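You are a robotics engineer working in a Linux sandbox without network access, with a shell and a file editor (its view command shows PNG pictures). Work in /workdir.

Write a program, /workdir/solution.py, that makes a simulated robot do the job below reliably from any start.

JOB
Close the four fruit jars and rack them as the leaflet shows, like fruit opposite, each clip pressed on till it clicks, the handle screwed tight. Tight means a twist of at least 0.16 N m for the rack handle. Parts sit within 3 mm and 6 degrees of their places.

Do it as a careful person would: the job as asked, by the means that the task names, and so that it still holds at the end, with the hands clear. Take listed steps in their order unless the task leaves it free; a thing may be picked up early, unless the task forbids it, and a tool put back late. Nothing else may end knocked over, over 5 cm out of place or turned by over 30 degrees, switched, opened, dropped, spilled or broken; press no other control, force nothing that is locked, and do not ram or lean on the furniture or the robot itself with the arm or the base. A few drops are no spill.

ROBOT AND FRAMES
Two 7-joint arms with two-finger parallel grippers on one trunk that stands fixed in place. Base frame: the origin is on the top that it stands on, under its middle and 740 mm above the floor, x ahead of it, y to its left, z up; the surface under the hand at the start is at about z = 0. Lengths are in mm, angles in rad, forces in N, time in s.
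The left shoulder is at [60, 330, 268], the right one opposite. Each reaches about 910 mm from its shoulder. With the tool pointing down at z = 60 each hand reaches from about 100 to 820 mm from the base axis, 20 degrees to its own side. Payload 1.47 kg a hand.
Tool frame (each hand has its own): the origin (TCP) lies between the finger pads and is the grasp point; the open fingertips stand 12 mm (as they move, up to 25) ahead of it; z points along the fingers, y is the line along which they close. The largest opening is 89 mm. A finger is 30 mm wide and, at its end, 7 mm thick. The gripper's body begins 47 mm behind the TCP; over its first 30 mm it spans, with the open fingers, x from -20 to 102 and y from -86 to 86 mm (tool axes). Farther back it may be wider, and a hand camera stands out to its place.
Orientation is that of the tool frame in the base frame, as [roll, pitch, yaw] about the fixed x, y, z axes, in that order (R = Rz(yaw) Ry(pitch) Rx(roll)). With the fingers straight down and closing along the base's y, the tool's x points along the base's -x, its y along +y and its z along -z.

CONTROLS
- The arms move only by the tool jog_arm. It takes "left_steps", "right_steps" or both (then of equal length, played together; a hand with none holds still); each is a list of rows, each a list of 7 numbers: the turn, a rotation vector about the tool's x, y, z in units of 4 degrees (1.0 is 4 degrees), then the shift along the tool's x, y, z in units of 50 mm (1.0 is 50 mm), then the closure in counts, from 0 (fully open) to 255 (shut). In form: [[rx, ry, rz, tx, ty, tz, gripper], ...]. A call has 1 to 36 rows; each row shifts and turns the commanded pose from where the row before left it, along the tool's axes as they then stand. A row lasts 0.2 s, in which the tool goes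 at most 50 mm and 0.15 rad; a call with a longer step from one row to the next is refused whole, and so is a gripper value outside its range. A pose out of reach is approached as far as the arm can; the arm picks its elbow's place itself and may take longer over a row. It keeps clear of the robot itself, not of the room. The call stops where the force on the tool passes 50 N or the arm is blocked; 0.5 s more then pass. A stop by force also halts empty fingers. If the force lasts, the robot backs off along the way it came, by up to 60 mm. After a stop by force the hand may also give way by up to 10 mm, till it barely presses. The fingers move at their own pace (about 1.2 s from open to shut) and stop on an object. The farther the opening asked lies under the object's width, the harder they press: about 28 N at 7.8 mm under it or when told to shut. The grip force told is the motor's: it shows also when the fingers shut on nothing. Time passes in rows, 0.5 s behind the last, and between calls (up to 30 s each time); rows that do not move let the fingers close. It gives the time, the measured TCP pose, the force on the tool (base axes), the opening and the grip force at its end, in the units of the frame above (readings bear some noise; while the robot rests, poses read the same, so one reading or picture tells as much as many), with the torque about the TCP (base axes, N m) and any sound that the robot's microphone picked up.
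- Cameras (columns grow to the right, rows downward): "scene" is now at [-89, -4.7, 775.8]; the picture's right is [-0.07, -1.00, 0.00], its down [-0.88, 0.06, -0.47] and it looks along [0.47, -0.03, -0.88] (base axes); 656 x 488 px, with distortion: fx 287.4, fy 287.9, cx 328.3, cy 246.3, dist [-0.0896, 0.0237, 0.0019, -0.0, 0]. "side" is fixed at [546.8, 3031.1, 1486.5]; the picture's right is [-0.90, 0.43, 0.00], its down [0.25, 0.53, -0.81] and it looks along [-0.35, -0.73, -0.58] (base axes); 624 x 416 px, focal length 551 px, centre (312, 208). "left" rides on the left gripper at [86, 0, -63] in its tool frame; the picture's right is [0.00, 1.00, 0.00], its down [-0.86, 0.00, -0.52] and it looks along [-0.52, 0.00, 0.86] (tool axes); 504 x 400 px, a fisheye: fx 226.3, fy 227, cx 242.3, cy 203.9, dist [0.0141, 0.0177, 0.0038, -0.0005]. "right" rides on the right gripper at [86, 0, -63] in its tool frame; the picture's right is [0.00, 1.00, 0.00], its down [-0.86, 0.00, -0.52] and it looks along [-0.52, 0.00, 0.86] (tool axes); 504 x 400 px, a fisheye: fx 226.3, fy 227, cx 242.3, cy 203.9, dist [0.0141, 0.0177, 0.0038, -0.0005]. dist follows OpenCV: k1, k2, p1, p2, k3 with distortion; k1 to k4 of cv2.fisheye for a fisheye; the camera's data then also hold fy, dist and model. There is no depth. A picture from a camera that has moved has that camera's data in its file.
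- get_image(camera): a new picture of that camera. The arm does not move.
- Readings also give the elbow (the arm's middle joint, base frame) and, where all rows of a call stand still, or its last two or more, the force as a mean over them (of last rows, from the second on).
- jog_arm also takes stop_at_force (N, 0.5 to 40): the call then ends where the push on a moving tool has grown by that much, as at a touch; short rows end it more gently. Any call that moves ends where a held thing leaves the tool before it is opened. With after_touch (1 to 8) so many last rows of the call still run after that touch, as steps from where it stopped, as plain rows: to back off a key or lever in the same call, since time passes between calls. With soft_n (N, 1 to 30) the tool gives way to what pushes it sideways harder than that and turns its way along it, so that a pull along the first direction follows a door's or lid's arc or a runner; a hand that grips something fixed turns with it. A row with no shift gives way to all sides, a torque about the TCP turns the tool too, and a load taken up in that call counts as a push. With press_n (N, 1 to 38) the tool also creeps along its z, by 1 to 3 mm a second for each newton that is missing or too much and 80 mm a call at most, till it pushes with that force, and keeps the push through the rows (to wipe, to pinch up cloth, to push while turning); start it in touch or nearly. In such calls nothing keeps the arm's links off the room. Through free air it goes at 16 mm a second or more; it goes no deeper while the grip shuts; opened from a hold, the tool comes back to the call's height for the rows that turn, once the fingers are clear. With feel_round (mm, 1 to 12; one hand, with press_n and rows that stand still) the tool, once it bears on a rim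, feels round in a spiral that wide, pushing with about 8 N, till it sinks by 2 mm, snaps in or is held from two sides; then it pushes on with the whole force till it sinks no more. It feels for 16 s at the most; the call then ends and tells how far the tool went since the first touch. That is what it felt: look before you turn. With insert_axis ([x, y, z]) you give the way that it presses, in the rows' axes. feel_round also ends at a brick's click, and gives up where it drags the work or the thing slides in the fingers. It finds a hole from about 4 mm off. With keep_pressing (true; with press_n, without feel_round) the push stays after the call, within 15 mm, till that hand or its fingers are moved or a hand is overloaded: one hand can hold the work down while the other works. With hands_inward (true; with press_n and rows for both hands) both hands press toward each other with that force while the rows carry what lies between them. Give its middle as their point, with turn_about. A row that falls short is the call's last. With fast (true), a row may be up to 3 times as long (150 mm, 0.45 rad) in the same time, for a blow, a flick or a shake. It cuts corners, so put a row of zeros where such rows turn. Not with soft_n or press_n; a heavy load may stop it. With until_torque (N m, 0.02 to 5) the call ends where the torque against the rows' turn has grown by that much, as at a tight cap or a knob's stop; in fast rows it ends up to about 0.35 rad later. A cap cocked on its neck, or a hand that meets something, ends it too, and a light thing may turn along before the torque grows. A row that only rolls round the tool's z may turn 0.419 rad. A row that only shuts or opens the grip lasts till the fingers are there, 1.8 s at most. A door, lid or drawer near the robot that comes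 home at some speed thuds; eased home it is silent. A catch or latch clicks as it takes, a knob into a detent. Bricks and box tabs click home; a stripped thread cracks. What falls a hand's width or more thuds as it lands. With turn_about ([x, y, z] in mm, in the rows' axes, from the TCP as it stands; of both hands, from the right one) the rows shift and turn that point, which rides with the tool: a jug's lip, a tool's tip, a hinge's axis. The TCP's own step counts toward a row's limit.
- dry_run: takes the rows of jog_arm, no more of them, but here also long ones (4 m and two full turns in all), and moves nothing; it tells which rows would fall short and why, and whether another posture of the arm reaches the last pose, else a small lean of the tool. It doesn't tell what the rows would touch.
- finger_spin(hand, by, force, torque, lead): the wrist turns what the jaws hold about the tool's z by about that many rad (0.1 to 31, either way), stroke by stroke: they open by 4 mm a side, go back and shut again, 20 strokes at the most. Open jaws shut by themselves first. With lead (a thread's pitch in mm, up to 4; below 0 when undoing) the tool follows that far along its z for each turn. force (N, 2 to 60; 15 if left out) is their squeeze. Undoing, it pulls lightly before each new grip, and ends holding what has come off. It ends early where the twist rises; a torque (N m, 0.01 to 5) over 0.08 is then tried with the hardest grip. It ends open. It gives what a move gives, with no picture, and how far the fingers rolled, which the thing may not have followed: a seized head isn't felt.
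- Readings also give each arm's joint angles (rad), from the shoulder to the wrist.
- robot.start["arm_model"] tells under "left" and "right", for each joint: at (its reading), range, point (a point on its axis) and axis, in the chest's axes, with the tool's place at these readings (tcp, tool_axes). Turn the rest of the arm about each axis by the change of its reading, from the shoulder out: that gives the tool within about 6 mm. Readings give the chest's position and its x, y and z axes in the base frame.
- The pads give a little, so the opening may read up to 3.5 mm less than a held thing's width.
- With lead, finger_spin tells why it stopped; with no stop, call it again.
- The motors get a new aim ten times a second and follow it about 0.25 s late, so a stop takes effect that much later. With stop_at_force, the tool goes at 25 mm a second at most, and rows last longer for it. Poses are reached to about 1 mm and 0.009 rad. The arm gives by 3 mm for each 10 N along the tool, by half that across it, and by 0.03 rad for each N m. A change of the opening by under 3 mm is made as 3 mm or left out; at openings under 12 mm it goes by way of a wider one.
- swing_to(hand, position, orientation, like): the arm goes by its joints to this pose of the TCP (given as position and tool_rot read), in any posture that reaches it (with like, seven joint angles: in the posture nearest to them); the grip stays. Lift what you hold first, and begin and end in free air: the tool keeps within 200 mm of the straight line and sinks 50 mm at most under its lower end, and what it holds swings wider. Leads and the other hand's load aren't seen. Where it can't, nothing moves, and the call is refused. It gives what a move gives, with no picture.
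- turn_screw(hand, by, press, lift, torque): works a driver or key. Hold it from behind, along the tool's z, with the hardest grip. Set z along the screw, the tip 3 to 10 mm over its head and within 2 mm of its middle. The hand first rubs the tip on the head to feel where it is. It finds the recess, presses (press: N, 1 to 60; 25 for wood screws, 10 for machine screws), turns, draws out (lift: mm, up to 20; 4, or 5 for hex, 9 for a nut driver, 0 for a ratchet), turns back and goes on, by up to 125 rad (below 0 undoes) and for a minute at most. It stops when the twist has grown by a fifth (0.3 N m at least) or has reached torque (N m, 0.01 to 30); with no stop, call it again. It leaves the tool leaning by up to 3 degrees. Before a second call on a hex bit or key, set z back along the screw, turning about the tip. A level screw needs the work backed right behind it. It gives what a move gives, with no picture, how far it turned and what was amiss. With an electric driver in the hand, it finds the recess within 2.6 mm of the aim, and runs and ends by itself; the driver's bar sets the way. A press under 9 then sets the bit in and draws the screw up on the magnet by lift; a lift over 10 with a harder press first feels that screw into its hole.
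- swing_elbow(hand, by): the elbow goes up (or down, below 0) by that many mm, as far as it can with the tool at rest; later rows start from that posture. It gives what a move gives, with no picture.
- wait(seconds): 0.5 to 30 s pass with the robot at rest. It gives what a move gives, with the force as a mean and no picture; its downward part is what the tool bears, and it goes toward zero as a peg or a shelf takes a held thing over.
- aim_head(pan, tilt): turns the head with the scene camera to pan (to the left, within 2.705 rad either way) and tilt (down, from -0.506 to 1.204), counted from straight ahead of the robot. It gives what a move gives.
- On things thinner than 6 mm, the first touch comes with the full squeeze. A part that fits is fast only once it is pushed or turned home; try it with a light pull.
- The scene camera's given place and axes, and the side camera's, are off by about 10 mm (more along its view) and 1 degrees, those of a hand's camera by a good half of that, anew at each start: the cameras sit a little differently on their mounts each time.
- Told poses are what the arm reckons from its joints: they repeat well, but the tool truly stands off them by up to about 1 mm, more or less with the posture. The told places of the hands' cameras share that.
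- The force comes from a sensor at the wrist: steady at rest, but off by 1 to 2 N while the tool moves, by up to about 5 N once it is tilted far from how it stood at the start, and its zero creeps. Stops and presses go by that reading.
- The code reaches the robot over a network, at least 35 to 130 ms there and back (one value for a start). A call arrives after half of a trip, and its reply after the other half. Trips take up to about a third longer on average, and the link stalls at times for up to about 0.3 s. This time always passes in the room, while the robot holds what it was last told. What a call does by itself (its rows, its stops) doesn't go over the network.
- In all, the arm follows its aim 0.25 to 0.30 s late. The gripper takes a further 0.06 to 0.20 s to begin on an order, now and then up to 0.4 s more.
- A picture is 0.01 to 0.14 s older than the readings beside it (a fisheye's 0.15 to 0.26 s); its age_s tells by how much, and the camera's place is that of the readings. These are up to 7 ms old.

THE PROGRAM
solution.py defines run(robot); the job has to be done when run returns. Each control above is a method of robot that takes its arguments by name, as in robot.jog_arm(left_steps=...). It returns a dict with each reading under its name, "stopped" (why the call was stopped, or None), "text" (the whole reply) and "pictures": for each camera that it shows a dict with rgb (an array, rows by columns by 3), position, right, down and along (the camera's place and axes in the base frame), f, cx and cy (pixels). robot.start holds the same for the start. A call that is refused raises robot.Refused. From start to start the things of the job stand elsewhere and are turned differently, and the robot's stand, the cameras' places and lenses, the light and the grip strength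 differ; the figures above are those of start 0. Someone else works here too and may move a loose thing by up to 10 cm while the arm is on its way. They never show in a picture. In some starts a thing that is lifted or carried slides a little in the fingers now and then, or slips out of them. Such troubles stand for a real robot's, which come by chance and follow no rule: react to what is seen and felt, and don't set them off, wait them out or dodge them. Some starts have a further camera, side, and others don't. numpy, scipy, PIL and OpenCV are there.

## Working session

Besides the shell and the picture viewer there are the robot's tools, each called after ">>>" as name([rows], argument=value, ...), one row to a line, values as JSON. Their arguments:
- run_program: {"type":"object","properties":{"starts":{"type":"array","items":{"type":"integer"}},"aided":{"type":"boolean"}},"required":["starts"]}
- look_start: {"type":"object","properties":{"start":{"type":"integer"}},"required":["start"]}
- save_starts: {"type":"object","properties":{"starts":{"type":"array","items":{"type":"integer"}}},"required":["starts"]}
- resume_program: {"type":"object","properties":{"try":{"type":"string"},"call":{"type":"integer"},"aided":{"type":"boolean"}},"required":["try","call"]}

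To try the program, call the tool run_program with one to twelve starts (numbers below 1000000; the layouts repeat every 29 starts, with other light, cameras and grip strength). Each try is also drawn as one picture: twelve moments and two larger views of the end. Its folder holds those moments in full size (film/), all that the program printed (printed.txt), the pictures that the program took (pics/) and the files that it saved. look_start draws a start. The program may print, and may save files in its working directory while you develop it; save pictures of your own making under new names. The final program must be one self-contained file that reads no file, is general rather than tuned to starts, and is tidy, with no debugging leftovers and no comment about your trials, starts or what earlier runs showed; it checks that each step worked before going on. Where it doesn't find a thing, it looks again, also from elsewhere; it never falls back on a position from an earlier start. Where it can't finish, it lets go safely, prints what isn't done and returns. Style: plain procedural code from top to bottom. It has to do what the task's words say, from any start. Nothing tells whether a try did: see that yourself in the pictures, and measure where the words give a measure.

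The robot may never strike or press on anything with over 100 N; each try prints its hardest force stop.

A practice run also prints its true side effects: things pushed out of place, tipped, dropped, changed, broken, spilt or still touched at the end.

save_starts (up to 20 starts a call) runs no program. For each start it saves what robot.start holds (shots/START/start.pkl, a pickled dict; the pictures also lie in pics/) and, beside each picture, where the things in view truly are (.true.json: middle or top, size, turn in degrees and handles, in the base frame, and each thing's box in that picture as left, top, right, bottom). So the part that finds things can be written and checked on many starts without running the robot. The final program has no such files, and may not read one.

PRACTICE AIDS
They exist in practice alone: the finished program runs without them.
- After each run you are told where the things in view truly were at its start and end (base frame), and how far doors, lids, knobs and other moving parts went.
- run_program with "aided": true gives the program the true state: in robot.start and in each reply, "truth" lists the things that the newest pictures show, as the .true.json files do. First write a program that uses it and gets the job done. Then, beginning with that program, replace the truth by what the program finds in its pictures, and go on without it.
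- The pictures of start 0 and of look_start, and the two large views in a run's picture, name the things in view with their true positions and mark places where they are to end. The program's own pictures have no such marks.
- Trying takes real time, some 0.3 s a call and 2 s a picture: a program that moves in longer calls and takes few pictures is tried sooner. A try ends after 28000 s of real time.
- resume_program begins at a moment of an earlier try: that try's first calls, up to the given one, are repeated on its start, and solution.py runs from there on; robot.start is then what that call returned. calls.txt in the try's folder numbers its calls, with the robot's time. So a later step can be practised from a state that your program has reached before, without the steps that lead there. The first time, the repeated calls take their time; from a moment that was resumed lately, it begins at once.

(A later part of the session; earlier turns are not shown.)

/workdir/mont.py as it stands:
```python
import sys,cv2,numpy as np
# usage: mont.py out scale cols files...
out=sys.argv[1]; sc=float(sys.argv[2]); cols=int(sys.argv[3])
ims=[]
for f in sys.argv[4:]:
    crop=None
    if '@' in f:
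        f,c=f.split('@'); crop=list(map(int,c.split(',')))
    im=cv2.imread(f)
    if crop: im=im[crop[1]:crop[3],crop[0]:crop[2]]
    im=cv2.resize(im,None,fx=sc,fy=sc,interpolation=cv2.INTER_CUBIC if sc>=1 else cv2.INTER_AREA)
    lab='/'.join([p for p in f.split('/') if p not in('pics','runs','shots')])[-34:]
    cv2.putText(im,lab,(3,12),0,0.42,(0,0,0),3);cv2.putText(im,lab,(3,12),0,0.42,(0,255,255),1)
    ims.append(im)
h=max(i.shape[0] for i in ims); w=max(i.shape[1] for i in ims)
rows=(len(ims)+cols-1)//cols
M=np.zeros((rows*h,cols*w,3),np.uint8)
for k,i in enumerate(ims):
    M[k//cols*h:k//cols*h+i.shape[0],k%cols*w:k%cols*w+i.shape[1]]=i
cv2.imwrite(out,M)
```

>>> run_program(starts=[152,153,154,155,156,157,158,159,160,161,162,163])

```text
start 152: the program ran to its end; ended at 1695 s after 1230 calls; force stops 0; side effects: none; picture: runs/044_start152/film.png
truly, at the start (base frame, mm): preserving rack middle [185.0, -46.0, 15.0], turned 10.0 degrees; cherry jar middle [184.0, 233.0, 35.0], turned -120.0 degrees; rubber ring middle [259.0, -230.0, 18.0], turned -90.0 degrees; glass lid middle [314.0, 137.0, 7.0], turned 176.0 degrees; yellow plum jar middle [311.0, 248.0, 35.0], turned 44.0 degrees; rubber ring middle [259.0, -320.0, 18.0], turned -90.0 degrees; glass lid middle [519.0, 203.0, 7.0], turned -178.0 degrees; cherry jar middle [351.0, 14.0, 35.0], turned 171.0 degrees; rubber ring middle [349.0, -230.0, 18.0], turned -90.0 degrees; glass lid middle [417.0, 106.0, 7.0], turned -165.0 degrees; yellow plum jar middle [216.0, 355.0, 35.0], turned -14.0 degrees; rubber ring middle [349.0, -320.0, 18.0], turned -90.0 degrees; glass lid middle [407.0, 209.0, 7.0], turned -112.0 degrees; spring clip middle [302.0, -434.0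, 8.0], turned -150.0 degrees; spring clip middle [564.0, -363.0, 8.0], turned -90.0 degrees; spring clip middle [414.0, -448.0, 8.0], turned 54.0 degrees
truly, at the end (base frame, mm): preserving rack middle [183.0, -46.0, 15.0], turned 9.0 degrees; cherry jar middle [219.0, 5.0, 43.0], turned -102.0 degrees; rubber ring middle [219.0, 5.0, 70.0], turned -30.0 degrees; glass lid middle [131.0, -10.0, 78.0], turned 75.0 degrees; yellow plum jar middle [234.0, -84.0, 43.0], turned 88.0 degrees; rubber ring middle [146.0, -95.0, 70.0], turned -71.0 degrees; glass lid middle [235.0, -83.0, 78.0], turned 79.0 degrees; cherry jar middle [146.0, -96.0, 43.0], turned -94.0 degrees; rubber ring middle [131.0, -9.0, 70.0], turned -48.0 degrees; glass lid middle [146.0, -95.0, 78.0], turned 94.0 degrees; yellow plum jar middle [132.0, -9.0, 43.0], turned 28.0 degrees; rubber ring middle [233.0, -84.0, 70.0], turned -44.0 degrees; glass lid middle [218.0, 5.0, 78.0], turned -113.0 degrees; spring clip middle [146.0, -96.0, 79.0], turned 98.0 degrees; spring clip middle [132.0, -9.0, 79.0], turned 100.0 degrees; spring clip middle [234.0, -84.0, 79.0], turned 102.0 degrees
Starting a step over: the plum doesn't let the fingers down.
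Starting a step over: the cherry has slipped out of the fingers.
Starting a step over: the ring isn't between the fingers.
Starting a step over: no hand can take the lid.
Starting a step over: no hand can take the lid.
Starting a step over: the clip doesn't let the fingers down.
Starting a step over: the clip doesn't let the fingers down.
Starting a step over: the handle won't go down into its place.

start 153: the program ran to its end; ended at 1663 s after 1092 calls; force stops 0; side effects: none; picture: runs/044_start153/film.png
truly, at the start (base frame, mm): preserving rack middle [300.0, -46.0, 15.0], turned 10.0 degrees; cherry jar middle [111.0, 67.0, 35.0], turned 52.0 degrees; rubber ring middle [226.0, -267.0, 18.0], turned -84.0 degrees; glass lid middle [421.0, 195.0, 7.0], turned -88.0 degrees; yellow plum jar middle [296.0, 167.0, 35.0], turned -68.0 degrees; rubber ring middle [236.0, -356.0, 18.0], turned -84.0 degrees; glass lid middle [256.0, 334.0, 7.0], turned -163.0 degrees; cherry jar middle [63.0, 217.0, 35.0], turned -77.0 degrees; rubber ring middle [316.0, -258.0, 18.0], turned -84.0 degrees; glass lid middle [391.0, 111.0, 7.0], turned -90.0 degrees; yellow plum jar middle [345.0, 303.0, 35.0], turned 3.0 degrees; rubber ring middle [325.0, -347.0, 18.0], turned -84.0 degrees; glass lid middle [431.0, 326.0, 7.0], turned 41.0 degrees; spring clip middle [461.0, 71.0, 8.0], turned -93.0 degrees; spring clip middle [462.0, -142.0, 8.0], turned -93.0 degrees; spring clip middle [489.0, -319.0, 8.0], turned 138.0 degrees
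truly, at the end (base frame, mm): preserving rack middle [300.0, -45.0, 15.0], turned 10.0 degrees; cherry jar middle [336.0, 4.0, 43.0], turned 72.0 degrees; rubber ring middle [248.0, -10.0, 70.0], turned -63.0 degrees; glass lid middle [263.0, -98.0, 78.0], turned -88.0 degrees; yellow plum jar middle [351.0, -83.0, 43.0], turned -18.0 degrees; rubber ring middle [350.0, -83.0, 70.0], turned -63.0 degrees; glass lid middle [336.0, 3.0, 78.0], turned 156.0 degrees; cherry jar middle [264.0, -97.0, 43.0], turned -80.0 degrees; rubber ring middle [337.0, 4.0, 70.0], turned -70.0 degrees; glass lid middle [350.0, -83.0, 78.0], turned -153.0 degrees; yellow plum jar middle [249.0, -9.0, 43.0], turned -18.0 degrees; rubber ring middle [263.0, -98.0, 70.0], turned -88.0 degrees; glass lid middle [248.0, -9.0, 78.0], turned 0.0 degrees; spring clip middle [351.0, -83.0, 79.0], turned -81.0 degrees; spring clip middle [336.0, 4.0, 79.0], turned -81.0 degrees; spring clip middle [249.0, -9.0, 79.0], turned 99.0 degrees
Starting a step over: the arm would fall short.
Starting a step over: the cherry isn't where it was.
Starting a step over: the plum has slipped out of the fingers.
Starting a step over: the plum isn't where it was.
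Starting a step over: the lid isn't where it was.

start 154: the program ran to its end; ended at 1630 s after 1228 calls; force stops 0; side effects: none; picture: runs/044_start154/film.png
truly, at the start (base frame, mm): preserving rack middle [365.0, -202.0, 15.0], turned -98.0 degrees; cherry jar middle [157.0, -164.0, 35.0], turned 143.0 degrees; rubber ring middle [259.0, -380.0, 18.0], turned -90.0 degrees; glass lid middle [254.0, 156.0, 7.0], turned -15.0 degrees; yellow plum jar middle [200.0, -49.0, 35.0], turned 11.0 degrees; rubber ring middle [259.0, -470.0, 18.0], turned -90.0 degrees; glass lid middle [291.0, 8.0, 7.0], turned 176.0 degrees; cherry jar middle [142.0, 63.0, 35.0], turned -114.0 degrees; rubber ring middle [349.0, -380.0, 18.0], turned -90.0 degrees; glass lid middle [433.0, -20.0, 7.0], turned -82.0 degrees; yellow plum jar middle [398.0, 171.0, 35.0], turned -117.0 degrees; rubber ring middle [349.0, -470.0, 18.0], turned -90.0 degrees; glass lid middle [371.0, 83.0, 7.0], turned -93.0 degrees; spring clip middle [447.0, -373.0, 21.0], turned 7.0 degrees; spring clip middle [247.0, -604.0, 8.0], turned 19.0 degrees; spring clip middle [532.0, -461.0, 8.0], turned -101.0 degrees
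truly, at the end (base frame, mm): preserving rack middle [288.0, -246.0, 16.0], turned 29.0 degrees; cherry jar middle [271.0, -350.0, 49.0], turned 25.0 degrees; rubber ring middle [171.0, -343.0, 32.0], turned 100.0 degrees; glass lid middle [152.0, -278.0, 29.0], turned -112.0 degrees; yellow plum jar middle [301.0, -192.0, 45.0], turned 139.0 degrees; rubber ring middle [287.0, -214.0, 50.0], turned 88.0 degrees; glass lid middle [284.0, -383.0, 42.0], turned 40.0 degrees; cherry jar middle [187.0, -284.0, 33.0], turned 70.0 degrees; rubber ring middle [160.0, -280.0, 28.0], turned -107.0 degrees; glass lid middle [282.0, -221.0, 52.0], turned -26.0 degrees; yellow plum jar middle [199.0, -341.0, 33.0], turned -84.0 degrees; rubber ring middle [281.0, -375.0, 44.0], turned -139.0 degrees; glass lid middle [163.0, -345.0, 31.0], turned -84.0 degrees; spring clip middle [151.0, -278.0, 27.0], turned 83.0 degrees; spring clip middle [281.0, -222.0, 53.0], turned 165.0 degrees; spring clip middle [162.0, -345.0, 32.0], turned -2.0 degrees
Starting a step over: the plum has slipped out of the fingers.
Starting a step over: the handle won't go down into its place.
Starting a step over: the handle isn't where it was.
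Starting a step over: the rack doesn't stay put.
Starting a step over: the handle isn't where it was.
Starting a step over: the rack doesn't stay put.
Starting a step over: the handle finds nothing to rest on.
Starting a step over: the handle has slipped out of the fingers.
Starting a step over: the handle has missed the stud.
Starting a step over: the handle has missed the stud.
Not done: the handle not screwed tight.

start 155: the program ran to its end; ended at 1489 s after 992 calls; force stops 0; side effects: none; picture: runs/044_start155/film.png
truly, at the start (base frame, mm): preserving rack middle [389.0, -290.0, 15.0], turned -90.0 degrees; cherry jar middle [216.0, -314.0, 35.0], turned 105.0 degrees; rubber ring middle [309.0, -480.0, 18.0], turned -90.0 degrees; glass lid middle [355.0, 93.0, 7.0], turned 94.0 degrees; yellow plum jar middle [403.0, -117.0, 35.0], turned -88.0 degrees; rubber ring middle [309.0, -570.0, 18.0], turned -90.0 degrees; glass lid middle [465.0, 99.0, 7.0], turned -139.0 degrees; cherry jar middle [314.0, -115.0, 35.0], turned 152.0 degrees; rubber ring middle [399.0, -480.0, 18.0], turned -90.0 degrees; glass lid middle [483.0, -104.0, 7.0], turned 95.0 degrees; yellow plum jar middle [393.0, -22.0, 35.0], turned -172.0 degrees; rubber ring middle [399.0, -570.0, 18.0], turned -90.0 degrees; glass lid middle [164.0, -200.0, 7.0], turned -1.0 degrees; spring clip middle [589.0, -583.0, 8.0], turned -29.0 degrees; spring clip middle [189.0, -418.0, 8.0], turned -49.0 degrees; spring clip middle [511.0, -287.0, 8.0], turned -90.0 degrees
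truly, at the end (base frame, mm): preserving rack middle [389.0, -290.0, 15.0], turned -90.0 degrees; cherry jar middle [346.0, -334.0, 43.0], turned 134.0 degrees; rubber ring middle [347.0, -245.0, 70.0], turned -60.0 degrees; glass lid middle [434.0, -244.0, 78.0], turned 61.0 degrees; yellow plum jar middle [432.0, -334.0, 43.0], turned 22.0 degrees; rubber ring middle [346.0, -334.0, 70.0], turned -20.0 degrees; glass lid middle [346.0, -245.0, 78.0], turned -179.0 degrees; cherry jar middle [434.0, -245.0, 43.0], turned -177.0 degrees; rubber ring middle [434.0, -244.0, 70.0], turned -58.0 degrees; glass lid middle [346.0, -334.0, 78.0], turned 65.0 degrees; yellow plum jar middle [346.0, -245.0, 43.0], turned 98.0 degrees; rubber ring middle [433.0, -333.0, 70.0], turned -65.0 degrees; glass lid middle [433.0, -333.0, 78.0], turned 9.0 degrees; spring clip middle [432.0, -334.0, 79.0], turned 90.0 degrees; spring clip middle [346.0, -245.0, 79.0], turned 90.0 degrees; spring clip middle [434.0, -245.0, 79.0], turned -91.0 degrees
Starting a step over: the lid isn't between the fingers.

start 156: the program ran to its end; ended at 1421 s after 1009 calls; force stops 0; side effects: none; picture: runs/044_start156/film.png
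truly, at the start (base frame, mm): preserving rack middle [418.0, -109.0, 15.0], turned -92.0 degrees; cherry jar middle [235.0, -23.0, 35.0], turned 0.0 degrees; rubber ring middle [296.0, -296.0, 18.0], turned -88.0 degrees; glass lid middle [242.0, 313.0, 7.0], turned 71.0 degrees; yellow plum jar middle [357.0, 61.0, 35.0], turned -96.0 degrees; rubber ring middle [299.0, -386.0, 18.0], turned -88.0 degrees; glass lid middle [454.0, 303.0, 7.0], turned -176.0 degrees; cherry jar middle [143.0, 233.0, 35.0], turned -32.0 degrees; rubber ring middle [385.0, -293.0, 18.0], turned -88.0 degrees; glass lid middle [460.0, 83.0, 7.0], turned 88.0 degrees; yellow plum jar middle [349.0, 187.0, 35.0], turned 154.0 degrees; rubber ring middle [389.0, -383.0, 18.0], turned -88.0 degrees; glass lid middle [433.0, 187.0, 7.0], turned -91.0 degrees; spring clip middle [499.0, -370.0, 8.0], turned -143.0 degrees; spring clip middle [205.0, -274.0, 8.0], turned -76.0 degrees; spring clip middle [478.0, -474.0, 8.0], turned -68.0 degrees
truly, at the end (base frame, mm): preserving rack middle [418.0, -108.0, 15.0], turned -92.0 degrees; cherry jar middle [373.0, -151.0, 43.0], turned -95.0 degrees; rubber ring middle [375.0, -63.0, 70.0], turned -56.0 degrees; glass lid middle [465.0, -66.0, 78.0], turned 38.0 degrees; yellow plum jar middle [460.0, -154.0, 43.0], turned -10.0 degrees; rubber ring middle [459.0, -154.0, 70.0], turned -52.0 degrees; glass lid middle [375.0, -64.0, 78.0], turned -48.0 degrees; cherry jar middle [465.0, -66.0, 43.0], turned -124.0 degrees; rubber ring middle [465.0, -66.0, 70.0], turned -54.0 degrees; glass lid middle [459.0, -154.0, 78.0], turned 83.0 degrees; yellow plum jar middle [375.0, -63.0, 43.0], turned 162.0 degrees; rubber ring middle [374.0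, -151.0, 70.0], turned -40.0 degrees; glass lid middle [373.0, -151.0, 78.0], turned -98.0 degrees; spring clip middle [375.0, -63.0, 79.0], turned 88.0 degrees; spring clip middle [465.0, -66.0, 79.0], turned -93.0 degrees; spring clip middle [460.0, -154.0, 79.0], turned 88.0 degrees
Starting a step over: the handle has slipped out of the fingers.

start 157: the program ran to its end; ended at 1329 s after 931 calls; force stops 0; side effects: none; picture: runs/044_start157/film.png
truly, at the start (base frame, mm): preserving rack middle [382.0, -304.0, 15.0], turned -89.0 degrees; cherry jar middle [170.0, -300.0, 35.0], turned -8.0 degrees; rubber ring middle [309.0, -480.0, 18.0], turned -90.0 degrees; glass lid middle [335.0, -91.0, 7.0], turned 165.0 degrees; yellow plum jar middle [149.0, -16.0, 35.0], turned -42.0 degrees; rubber ring middle [309.0, -570.0, 18.0], turned -90.0 degrees; glass lid middle [450.0, 92.0, 7.0], turned -117.0 degrees; cherry jar middle [279.0, 172.0, 35.0], turned 133.0 degrees; rubber ring middle [399.0, -480.0, 18.0], turned -90.0 degrees; glass lid middle [495.0, -85.0, 7.0], turned 90.0 degrees; yellow plum jar middle [299.0, 15.0, 35.0], turned 64.0 degrees; rubber ring middle [399.0, -570.0, 18.0], turned -90.0 degrees; glass lid middle [210.0, -127.0, 7.0], turned -141.0 degrees; spring clip middle [505.0, -573.0, 8.0], turned 148.0 degrees; spring clip middle [502.0, -458.0, 8.0], turned -126.0 degrees; spring clip middle [106.0, -449.0, 8.0], turned 0.0 degrees
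truly, at the end (base frame, mm): preserving rack middle [382.0, -304.0, 15.0], turned -89.0 degrees; cherry jar middle [340.0, -350.0, 43.0], turned 23.0 degrees; rubber ring middle [340.0, -262.0, 70.0], turned -58.0 degrees; glass lid middle [340.0, -350.0, 78.0], turned 126.0 degrees; yellow plum jar middle [427.0, -349.0, 43.0], turned 48.0 degrees; rubber ring middle [428.0, -350.0, 70.0], turned -38.0 degrees; glass lid middle [425.0, -262.0, 78.0], turned -147.0 degrees; cherry jar middle [426.0, -261.0, 43.0], turned -77.0 degrees; rubber ring middle [426.0, -261.0, 70.0], turned -59.0 degrees; glass lid middle [340.0, -262.0, 78.0], turned 79.0 degrees; yellow plum jar middle [339.0, -261.0, 43.0], turned -4.0 degrees; rubber ring middle [340.0, -350.0, 70.0], turned -34.0 degrees; glass lid middle [428.0, -350.0, 78.0], turned 170.0 degrees; spring clip middle [340.0, -350.0, 79.0], turned 92.0 degrees; spring clip middle [426.0, -261.0, 79.0], turned 91.0 degrees; spring clip middle [339.0, -261.0, 79.0], turned 92.0 degrees
Starting a step over: the arm would fall short.

start 158: the program ran to its end; ended at 1307 s after 998 calls; force stops 0; side effects: none; picture: runs/044_start158/film.png
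truly, at the start (base frame, mm): preserving rack middle [355.0, -59.0, 15.0], turned -87.0 degrees; cherry jar middle [156.0, 63.0, 35.0], turned -114.0 degrees; rubber ring middle [259.0, -230.0, 18.0], turned -90.0 degrees; glass lid middle [268.0, 252.0, 7.0], turned -33.0 degrees; yellow plum jar middle [171.0, -69.0, 35.0], turned -115.0 degrees; rubber ring middle [259.0, -320.0, 18.0], turned -90.0 degrees; glass lid middle [152.0, 220.0, 7.0], turned -81.0 degrees; cherry jar middle [259.0, 144.0, 35.0], turned 70.0 degrees; rubber ring middle [349.0, -230.0, 18.0], turned -90.0 degrees; glass lid middle [373.0, 132.0, 7.0], turned -102.0 degrees; yellow plum jar middle [355.0, 227.0, 35.0], turned -88.0 degrees; rubber ring middle [349.0, -320.0, 18.0], turned -90.0 degrees; glass lid middle [439.0, 224.0, 7.0], turned -104.0 degrees; spring clip middle [445.0, -195.0, 21.0], turned 0.0 degrees; spring clip middle [331.0, -435.0, 8.0], turned -143.0 degrees; spring clip middle [471.0, -288.0, 8.0], turned -1.0 degrees
truly, at the end (base frame, mm): preserving rack middle [355.0, -60.0, 15.0], turned -87.0 degrees; cherry jar middle [313.0, -106.0, 43.0], turned 179.0 degrees; rubber ring middle [308.0, -19.0, 70.0], turned -36.0 degrees; glass lid middle [398.0, -13.0, 78.0], turned -61.0 degrees; yellow plum jar middle [402.0, -100.0, 43.0], turned -62.0 degrees; rubber ring middle [313.0, -106.0, 70.0], turned -147.0 degrees; glass lid middle [312.0, -106.0, 78.0], turned -128.0 degrees; cherry jar middle [398.0, -13.0, 43.0], turned 63.0 degrees; rubber ring middle [398.0, -13.0, 70.0], turned -58.0 degrees; glass lid middle [402.0, -100.0, 78.0], turned -110.0 degrees; yellow plum jar middle [308.0, -19.0, 43.0], turned -116.0 degrees; rubber ring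 middle [402.0, -100.0, 70.0], turned -56.0 degrees; glass lid middle [307.0, -18.0, 78.0], turned -108.0 degrees; spring clip middle [398.0, -13.0, 79.0], turned 92.0 degrees; spring clip middle [402.0, -100.0, 79.0], turned -88.0 degrees; spring clip middle [308.0, -19.0, 79.0], turned 93.0 degrees
Starting a step over: the ring has slipped out of the fingers.
Starting a step over: the clip doesn't let the fingers down.
Starting a step over: no hand can take the handle.
Starting a step over: no hand can take the handle.
Starting a step over: the handle isn't where it was.
Starting a step over: the handle doesn't let the fingers down.
Starting a step over: the handle doesn't let the fingers down.
Starting a step over: the handle doesn't let the fingers down.
Starting a step over: the handle doesn't let the fingers down.
Starting a step over: the handle doesn't let the fingers down.
Starting a step over: the handle doesn't let the fingers down.
Not done: the handle not screwed tight.

start 159: the program ran to its end; ended at 1261 s after 911 calls; force stops 0; side effects: none; picture: runs/044_start159/film.png
truly, at the start (base frame, mm): preserving rack middle [426.0, -86.0, 15.0], turned -88.0 degrees; cherry jar middle [245.0, 99.0, 35.0], turned -115.0 degrees; rubber ring middle [309.0, -280.0, 18.0], turned -90.0 degrees; glass lid middle [325.0, 252.0, 7.0], turned -168.0 degrees; yellow plum jar middle [254.0, -32.0, 35.0], turned 52.0 degrees; rubber ring middle [309.0, -370.0, 18.0], turned -90.0 degrees; glass lid middle [422.0, 294.0, 7.0], turned 5.0 degrees; cherry jar middle [142.0, 185.0, 35.0], turned 172.0 degrees; rubber ring middle [399.0, -280.0, 18.0], turned -90.0 degrees; glass lid middle [494.0, 90.0, 7.0], turned -91.0 degrees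; yellow plum jar middle [385.0, 130.0, 35.0], turned -26.0 degrees; rubber ring middle [399.0, -370.0, 18.0], turned -90.0 degrees; glass lid middle [495.0, 203.0, 7.0], turned -104.0 degrees; spring clip middle [609.0, -417.0, 8.0], turned -115.0 degrees; spring clip middle [498.0, -356.0, 8.0], turned -22.0 degrees; spring clip middle [192.0, -324.0, 8.0], turned -85.0 degrees
truly, at the end (base frame, mm): preserving rack middle [426.0, -86.0, 15.0], turned -88.0 degrees; cherry jar middle [385.0, -132.0, 43.0], turned 136.0 degrees; rubber ring middle [383.0, -44.0, 70.0], turned -60.0 degrees; glass lid middle [383.0, -44.0, 78.0], turned -138.0 degrees; yellow plum jar middle [472.0, -128.0, 43.0], turned 64.0 degrees; rubber ring middle [471.0, -128.0, 70.0], turned -55.0 degrees; glass lid middle [468.0, -41.0, 78.0], turned -24.0 degrees; cherry jar middle [468.0, -40.0, 43.0], turned 84.0 degrees; rubber ring middle [468.0, -41.0, 70.0], turned -59.0 degrees; glass lid middle [471.0, -128.0, 78.0], turned -141.0 degrees; yellow plum jar middle [382.0, -44.0, 43.0], turned 49.0 degrees; rubber ring middle [385.0, -132.0, 70.0], turned -61.0 degrees; glass lid middle [385.0, -132.0, 78.0], turned -132.0 degrees; spring clip middle [385.0, -132.0, 79.0], turned 92.0 degrees; spring clip middle [382.0, -44.0, 79.0], turned -88.0 degrees; spring clip middle [468.0, -40.0, 79.0], turned -88.0 degrees
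Starting a step over: the ring doesn't sit right.

start 160: the program ran to its end; ended at 1430 s after 960 calls; force stops 0; side effects: none; picture: runs/044_start160/film.png
truly, at the start (base frame, mm): preserving rack middle [341.0, -201.0, 15.0], turned -86.0 degrees; cherry jar middle [298.0, -44.0, 35.0], turned -76.0 degrees; rubber ring middle [216.0, -385.0, 18.0], turned -83.0 degrees; glass lid middle [306.0, 165.0, 7.0], turned 61.0 degrees; yellow plum jar middle [402.0, 165.0, 35.0], turned 144.0 degrees; rubber ring middle [227.0, -474.0, 18.0], turned -83.0 degrees; glass lid middle [207.0, 219.0, 7.0], turned 96.0 degrees; cherry jar middle [186.0, 58.0, 35.0], turned -64.0 degrees; rubber ring middle [305.0, -374.0, 18.0], turned -83.0 degrees; glass lid middle [425.0, -20.0, 7.0], turned -55.0 degrees; yellow plum jar middle [135.0, -229.0, 35.0], turned 147.0 degrees; rubber ring middle [316.0, -463.0, 18.0], turned -83.0 degrees; glass lid middle [289.0, 56.0, 7.0], turned -160.0 degrees; spring clip middle [541.0, -449.0, 8.0], turned -93.0 degrees; spring clip middle [391.0, -602.0, 8.0], turned -14.0 degrees; spring clip middle [496.0, -556.0, 8.0], turned -53.0 degrees
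truly, at the end (base frame, mm): preserving rack middle [341.0, -200.0, 15.0], turned -86.0 degrees; cherry jar middle [300.0, -248.0, 43.0], turned -43.0 degrees; rubber ring middle [295.0, -158.0, 70.0], turned -68.0 degrees; glass lid middle [294.0, -158.0, 78.0], turned 74.0 degrees; yellow plum jar middle [294.0, -158.0, 43.0], turned 177.0 degrees; rubber ring middle [387.0, -242.0, 70.0], turned -27.0 degrees; glass lid middle [382.0, -153.0, 78.0], turned 70.0 degrees; cherry jar middle [382.0, -153.0, 43.0], turned -111.0 degrees; rubber ring middle [382.0, -154.0, 70.0], turned -47.0 degrees; glass lid middle [387.0, -242.0, 78.0], turned -59.0 degrees; yellow plum jar middle [387.0, -242.0, 43.0], turned 121.0 degrees; rubber ring middle [301.0, -248.0, 70.0], turned -48.0 degrees; glass lid middle [301.0, -248.0, 78.0], turned 152.0 degrees; spring clip middle [294.0, -158.0, 79.0], turned 93.0 degrees; spring clip middle [387.0, -242.0, 79.0], turned 93.0 degrees; spring clip middle [300.0, -248.0, 79.0], turned -86.0 degrees
Starting a step over: the clip has slipped out of the fingers.

start 161: the program ran to its end; ended at 1240 s after 859 calls; force stops 0; side effects: none; picture: runs/044_start161/film.png
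truly, at the start (base frame, mm): preserving rack middle [234.0, -94.0, 15.0], turned 9.0 degrees; cherry jar middle [326.0, 172.0, 35.0], turned -75.0 degrees; rubber ring middle [309.0, -280.0, 18.0], turned -90.0 degrees; glass lid middle [156.0, 265.0, 7.0], turned -77.0 degrees; yellow plum jar middle [306.0, 79.0, 35.0], turned -121.0 degrees; rubber ring middle [309.0, -370.0, 18.0], turned -90.0 degrees; glass lid middle [471.0, 151.0, 7.0], turned 117.0 degrees; cherry jar middle [461.0, 298.0, 35.0], turned 157.0 degrees; rubber ring middle [399.0, -280.0, 18.0], turned -90.0 degrees; glass lid middle [439.0, -155.0, 7.0], turned 163.0 degrees; yellow plum jar middle [363.0, 296.0, 35.0], turned 148.0 degrees; rubber ring middle [399.0, -370.0, 18.0], turned -90.0 degrees; glass lid middle [130.0, 140.0, 7.0], turned 151.0 degrees; spring clip middle [492.0, -281.0, 8.0], turned -121.0 degrees; spring clip middle [612.0, -384.0, 8.0], turned -40.0 degrees; spring clip middle [497.0, -407.0, 8.0], turned -132.0 degrees
truly, at the end (base frame, mm): preserving rack middle [234.0, -94.0, 15.0], turned 9.0 degrees; cherry jar middle [198.0, -144.0, 43.0], turned -56.0 degrees; rubber ring middle [271.0, -42.0, 70.0], turned -50.0 degrees; glass lid middle [270.0, -41.0, 78.0], turned -18.0 degrees; yellow plum jar middle [284.0, -130.0, 43.0], turned -86.0 degrees; rubber ring middle [283.0, -130.0, 70.0], turned -44.0 degrees; glass lid middle [183.0, -57.0, 78.0], turned 116.0 degrees; cherry jar middle [271.0, -42.0, 43.0], turned 37.0 degrees; rubber ring middle [183.0, -56.0, 70.0], turned -70.0 degrees; glass lid middle [284.0, -129.0, 78.0], turned 144.0 degrees; yellow plum jar middle [183.0, -56.0, 43.0], turned -133.0 degrees; rubber ring middle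 [198.0, -145.0, 70.0], turned -51.0 degrees; glass lid middle [198.0, -145.0, 78.0], turned 169.0 degrees; spring clip middle [183.0, -56.0, 79.0], turned 100.0 degrees; spring clip middle [198.0, -144.0, 79.0], turned 100.0 degrees; spring clip middle [284.0, -130.0, 79.0], turned 100.0 degrees
Starting a step over: the lid isn't between the fingers.

start 162: the program ran to its end; ended at 1226 s after 849 calls; force stops 0; side effects: none; picture: runs/044_start162/film.png
truly, at the start (base frame, mm): preserving rack middle [331.0, -48.0, 15.0], turned -87.0 degrees; cherry jar middle [302.0, 215.0, 35.0], turned 15.0 degrees; rubber ring middle [210.0, -270.0, 18.0], turned -80.0 degrees; glass lid middle [175.0, 342.0, 7.0], turned -16.0 degrees; yellow plum jar middle [516.0, 218.0, 35.0], turned -13.0 degrees; rubber ring middle [225.0, -358.0, 18.0], turned -80.0 degrees; glass lid middle [291.0, 113.0, 7.0], turned -157.0 degrees; cherry jar middle [144.0, -36.0, 35.0], turned -85.0 degrees; rubber ring middle [299.0, -255.0, 18.0], turned -80.0 degrees; glass lid middle [156.0, 86.0, 7.0], turned -44.0 degrees; yellow plum jar middle [201.0, 232.0, 35.0], turned -172.0 degrees; rubber ring middle [314.0, -343.0, 18.0], turned -80.0 degrees; glass lid middle [421.0, 222.0, 7.0], turned -165.0 degrees; spring clip middle [443.0, -177.0, 21.0], turned -4.0 degrees; spring clip middle [416.0, -248.0, 21.0], turned -21.0 degrees; spring clip middle [439.0, -399.0, 8.0], turned -6.0 degrees
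truly, at the end (base frame, mm): preserving rack middle [331.0, -48.0, 15.0], turned -87.0 degrees; cherry jar middle [372.0, -3.0, 43.0], turned -33.0 degrees; rubber ring middle [284.0, -8.0, 70.0], turned 51.0 degrees; glass lid middle [371.0, -3.0, 78.0], turned -65.0 degrees; yellow plum jar middle [377.0, -90.0, 43.0], turned -40.0 degrees; rubber ring middle [376.0, -89.0, 70.0], turned -44.0 degrees; glass lid middle [289.0, -95.0, 78.0], turned 178.0 degrees; cherry jar middle [290.0, -95.0, 43.0], turned -173.0 degrees; rubber ring middle [372.0, -3.0, 70.0], turned -50.0 degrees; glass lid middle [376.0, -89.0, 78.0], turned -31.0 degrees; yellow plum jar middle [285.0, -7.0, 43.0], turned -118.0 degrees; rubber ring middle [290.0, -94.0, 70.0], turned -71.0 degrees; glass lid middle [284.0, -8.0, 78.0], turned 108.0 degrees; spring clip middle [372.0, -3.0, 79.0], turned -87.0 degrees; spring clip middle [285.0, -7.0, 79.0], turned -87.0 degrees; spring clip middle [377.0, -90.0, 79.0], turned 93.0 degrees
Starting a step over: the ring has slipped out of the fingers.
Starting a step over: the lid isn't between the fingers.

start 163: the program ran to its end; ended at 1419 s after 972 calls; force stops 0; side effects: none; picture: runs/044_start163/film.png
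truly, at the start (base frame, mm): preserving rack middle [389.0, -90.0, 15.0], turned -90.0 degrees; cherry jar middle [341.0, 116.0, 35.0], turned -69.0 degrees; rubber ring middle [289.0, -250.0, 18.0], turned -93.0 degrees; glass lid middle [165.0, 277.0, 7.0], turned -9.0 degrees; yellow plum jar middle [180.0, 67.0, 35.0], turned 65.0 degrees; rubber ring middle [284.0, -340.0, 18.0], turned -93.0 degrees; glass lid middle [367.0, 211.0, 7.0], turned -75.0 degrees; cherry jar middle [267.0, 221.0, 35.0], turned 17.0 degrees; rubber ring middle [379.0, -255.0, 18.0], turned -93.0 degrees; glass lid middle [432.0, 119.0, 7.0], turned 157.0 degrees; yellow plum jar middle [221.0, -87.0, 35.0], turned 114.0 degrees; rubber ring middle [374.0, -345.0, 18.0], turned -93.0 degrees; glass lid middle [471.0, 241.0, 7.0], turned 116.0 degrees; spring clip middle [497.0, -216.0, 8.0], turned 180.0 degrees; spring clip middle [469.0, -485.0, 8.0], turned 42.0 degrees; spring clip middle [480.0, -398.0, 8.0], turned -175.0 degrees
truly, at the end (base frame, mm): preserving rack middle [389.0, -88.0, 15.0], turned -90.0 degrees; cherry jar middle [346.0, -131.0, 43.0], turned -160.0 degrees; rubber ring middle [434.0, -45.0, 70.0], turned -83.0 degrees; glass lid middle [434.0, -45.0, 78.0], turned 37.0 degrees; yellow plum jar middle [347.0, -42.0, 43.0], turned 91.0 degrees; rubber ring middle [346.0, -131.0, 70.0], turned -68.0 degrees; glass lid middle [347.0, -131.0, 78.0], turned -105.0 degrees; cherry jar middle [434.0, -45.0, 43.0], turned 23.0 degrees; rubber ring middle [346.0, -42.0, 70.0], turned -61.0 degrees; glass lid middle [433.0, -132.0, 78.0], turned 146.0 degrees; yellow plum jar middle [433.0, -132.0, 43.0], turned 22.0 degrees; rubber ring middle [433.0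, -131.0, 70.0], turned -64.0 degrees; glass lid middle [347.0, -42.0, 78.0], turned 105.0 degrees; spring clip middle [434.0, -45.0, 79.0], turned 90.0 degrees; spring clip middle [433.0, -132.0, 79.0], turned 90.0 degrees; spring clip middle [346.0, -131.0, 79.0], turned -91.0 degrees
Starting a step over: the plum has slipped out of the fingers.
Starting a step over: the clip has slipped out of the fingers.
```

```bash
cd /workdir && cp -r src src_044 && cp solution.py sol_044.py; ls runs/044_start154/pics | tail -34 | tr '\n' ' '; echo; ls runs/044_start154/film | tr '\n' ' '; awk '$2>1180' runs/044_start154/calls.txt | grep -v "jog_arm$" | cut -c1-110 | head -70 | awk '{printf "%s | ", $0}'
```

```text
579_right.json 579_right.png 582_right.json 582_right.png 592_right.json 592_right.png 615_right.json 615_right.png 647_right.json 647_right.png 658_right.json 658_right.png 678_right.json 678_right.png 707_right.json 707_right.png 717_right.json 717_right.png 738_right.json 738_right.png 773_left.json 773_left.png 798_left.json 798_left.png 810_left.json 810_left.png 845_right.json 845_right.png 876_right.json 876_right.png 886_right.json 886_right.png 890_right.json 890_right.png 
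00_0s.png 01_46s.png 02_95s.png 03_162s.png 04_258s.png 05_398s.png 06_546s.png 07_712s.png 08_877s.png 09_1084s.png 10_1334s.png 11_1630s.png 949 1231.8 s swing_to | 950 1232.8 s swing_to | 951 1233.9 s swing_to | 952 1233.9 s get_image | 960 1247.1 s swing_to | 961 1247.1 s get_image | 963 1250.8 s swing_to | 964 1252.8 s swing_to | 965 1254.8 s swing_to | 966 1254.8 s get_image | 967 1256.7 s swing_to | 968 1258.3 s swing_to | 969 1258.4 s get_image | 970 1260.8 s swing_to | 971 1263.0 s swing_to | 972 1265.3 s swing_to | 973 1265.3 s get_image | 975 1268.5 s swing_to | 976 1268.5 s get_image | 977 1268.6 s dry_run | 985 1282.2 s get_image | 986 1283.7 s swing_to | 987 1285.6 s swing_to | 988 1287.5 s swing_to | 989 1287.5 s get_image | 990 1288.7 s swing_to | 991 1288.8 s get_image | 992 1290.0 s swing_to | 993 1290.0 s get_image | 994 1292.1 s swing_to | 995 1293.9 s swing_to | 996 1294.0 s get_image | 1007 1311.2 s swing_to | 1008 1311.2 s get_image | 1010 1314.1 s swing_to | 1011 1316.1 s swing_to | 1012 1318.1 s swing_to | 1013 1318.2 s get_image | 1014 1319.9 s swing_to | 1015 1321.6 s swing_to | 1016 1321.6 s get_image | 1017 1324.0 s swing_to | 1018 1326.2 s swing_to | 1019 1328.5 s swing_to | 1020 1328.5 s get_image | 1022 1331.6 s swing_to | 1023 1331.6 s get_image | 1024 1331.7 s dry_run | 1033 1345.6 s get_image | 1034 1347.1 s swing_to | 1035 1349.0 s swing_to | 1036 1350.0 s swing_to | 1037 1350.2 s get_image | 1038 1352.2 s swing_to | 1039 1352.2 s get_image | 1040 1354.9 s swing_to | 1041 1357.2 s swing_to | 1042 1357.3 s get_image | 1043 1359.4 s swing_to | 1044 1362.2 s swing_to | 1045 1362.2 s get_image | 1046 1365.6 s swing_to | 1047 1368.0 s swing_to | 1048 1370.3 s swing_to | 1049 1370.4 s get_image | 1050 1378.4 s swing_to | 1051 1379.4 s swing_to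 | 1052 1379.5 s get_image | 1053 1382.0 s swing_to | 1054 1384.1 s swing_to | 
```

View /workdir/runs/044_start154/film.png

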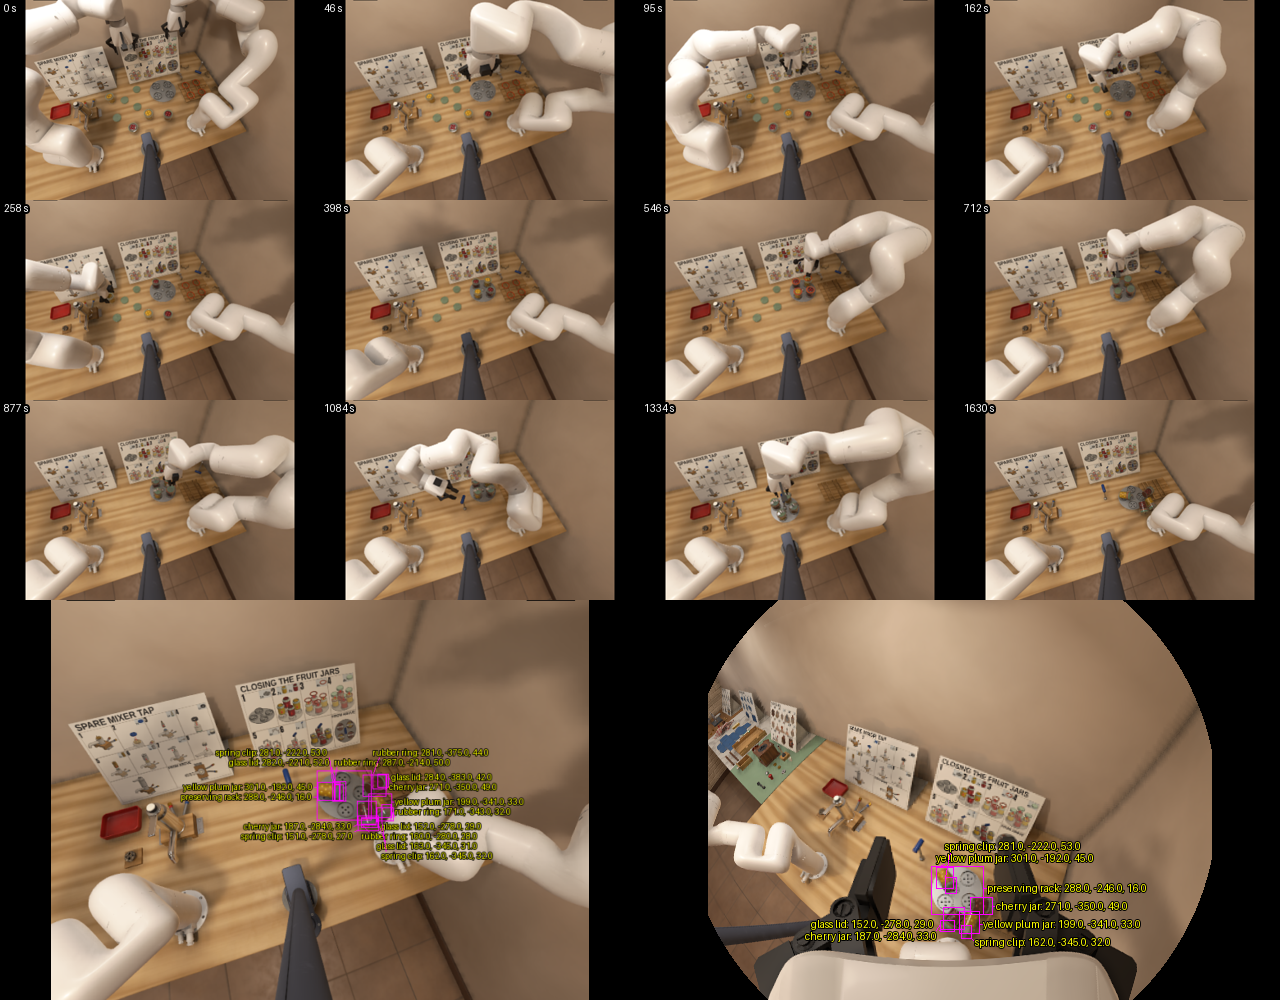

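```bash
cd /workdir && ls runs/044_start154/pics | grep png | sort -n | awk -F_ '$1>800{printf "%s ", $0}'; echo; awk '$1>=872 && $1<=952{printf "%s:%s%s ", $1,$2,($4=="jog_arm"?"":substr($4,1,1))}' runs/044_start154/calls.txt; cd runs/044_start154/pics; python ../../../mont.py /workdir/v/a.png 0.6 4 876_right.png 886_right.png 890_right.png 952_right.png 961_right.png 966_right.png 985_right.png 989_right.png
```

```text
810_left.png 845_right.png 876_right.png 886_right.png 890_right.png 1013_right.png 1022_right.png 1027_right.png 1030_right.png 1034_right.png 1038_right.png 1047_right.png 1051_right.png 1053_right.png 1055_right.png 1058_right.png 1070_right.png 1075_right.png 1078_right.png 1082_right.png 1085_right.png 1096_right.png 1100_right.png 1102_right.png 1105_right.png 1108_right.png 1112_right.png 1115_right.png 1118_right.png 1121_right.png 1125_right.png 1129_right.png 1137_right.png 1149_right.png 1163_right.png 1166_right.png 1170_right.png 1174_right.png 1184_right.png 1188_right.png 1231_right.png 1245_right.png 1255_right.png 1259_right.png 1280_right.png 
872:1155.5 873:1157.0 874:1157.8 875:1158.6 876:1159.4 877:1161.2 878:1162.0 879:1162.8 880:1163.6 881:1164.3 882:1165.1 883:1166.8 884:1167.8 885:1168.6 886:1169.3 887:1170.1 888:1170.9 889:1172.6 890:1173.4 891:1174.2 892:1175.0 893:1175.7 894:1177.5 895:1178.3 896:1179.1 897:1179.9 898:1180.7 899:1181.5 900:1183.4 901:1184.2 902:1185.1 903:1185.9 904:1186.6 905:1187.4 906:1189.1 907:1189.9 908:1190.7 909:1191.5 910:1192.3 911:1194.1 912:1194.9 913:1195.7 914:1196.4 915:1197.2 916:1198.0 917:1199.9 918:1200.7 919:1201.4 920:1202.2 921:1203.0 922:1203.8 923:1205.6 924:1206.4 925:1207.3 926:1208.1 927:1208.8 928:1209.6 929:1211.3 930:1212.1 931:1212.9 932:1213.6 933:1214.4 934:1215.2 935:1217.0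 936:1217.8 937:1218.6 938:1219.3 939:1220.1 940:1220.9 941:1222.7 942:1223.5 943:1224.3 944:1225.1 945:1225.9 946:1226.6 947:1228.4 948:1230.4 949:1231.8s 950:1232.8s 951:1233.9s 952:1233.9g [ WARN:0@0.053] global loadsave.cpp:275 findDecoder imread_('952_right.png'): can't open/read file: check file path/integrity
Traceback (most recent call last):
  File "/workdir/runs/044_start154/pics/../../../mont.py", line 11, in <module>
    im=cv2.resize(im,None,fx=sc,fy=sc,interpolation=cv2.INTER_CUBIC if sc>=1 else cv2.INTER_AREA)
cv2.error: OpenCV(4.12.0) /io/opencv/modules/imgproc/src/resize.cpp:4208: error: (-215:Assertion failed) !ssize.empty() in function 'resize'
```

View /workdir/v/a.png

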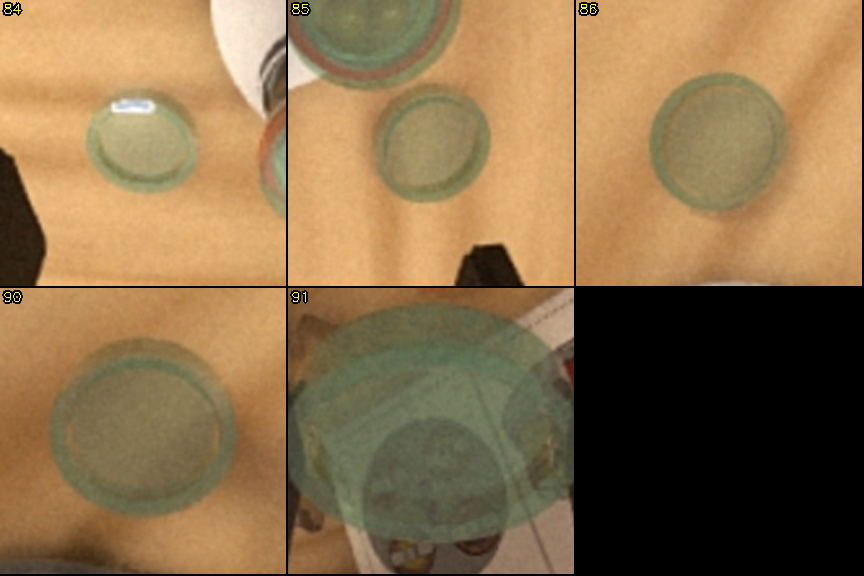

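```bash
cd /workdir/runs/044_start154/pics; python ../../../mont.py /workdir/v/a.png 0.62 4 876_right.png 886_right.png 890_right.png 1013_right.png 1022_right.png 1030_right.png 1038_right.png 1047_right.png
```

```text
(no output)
```

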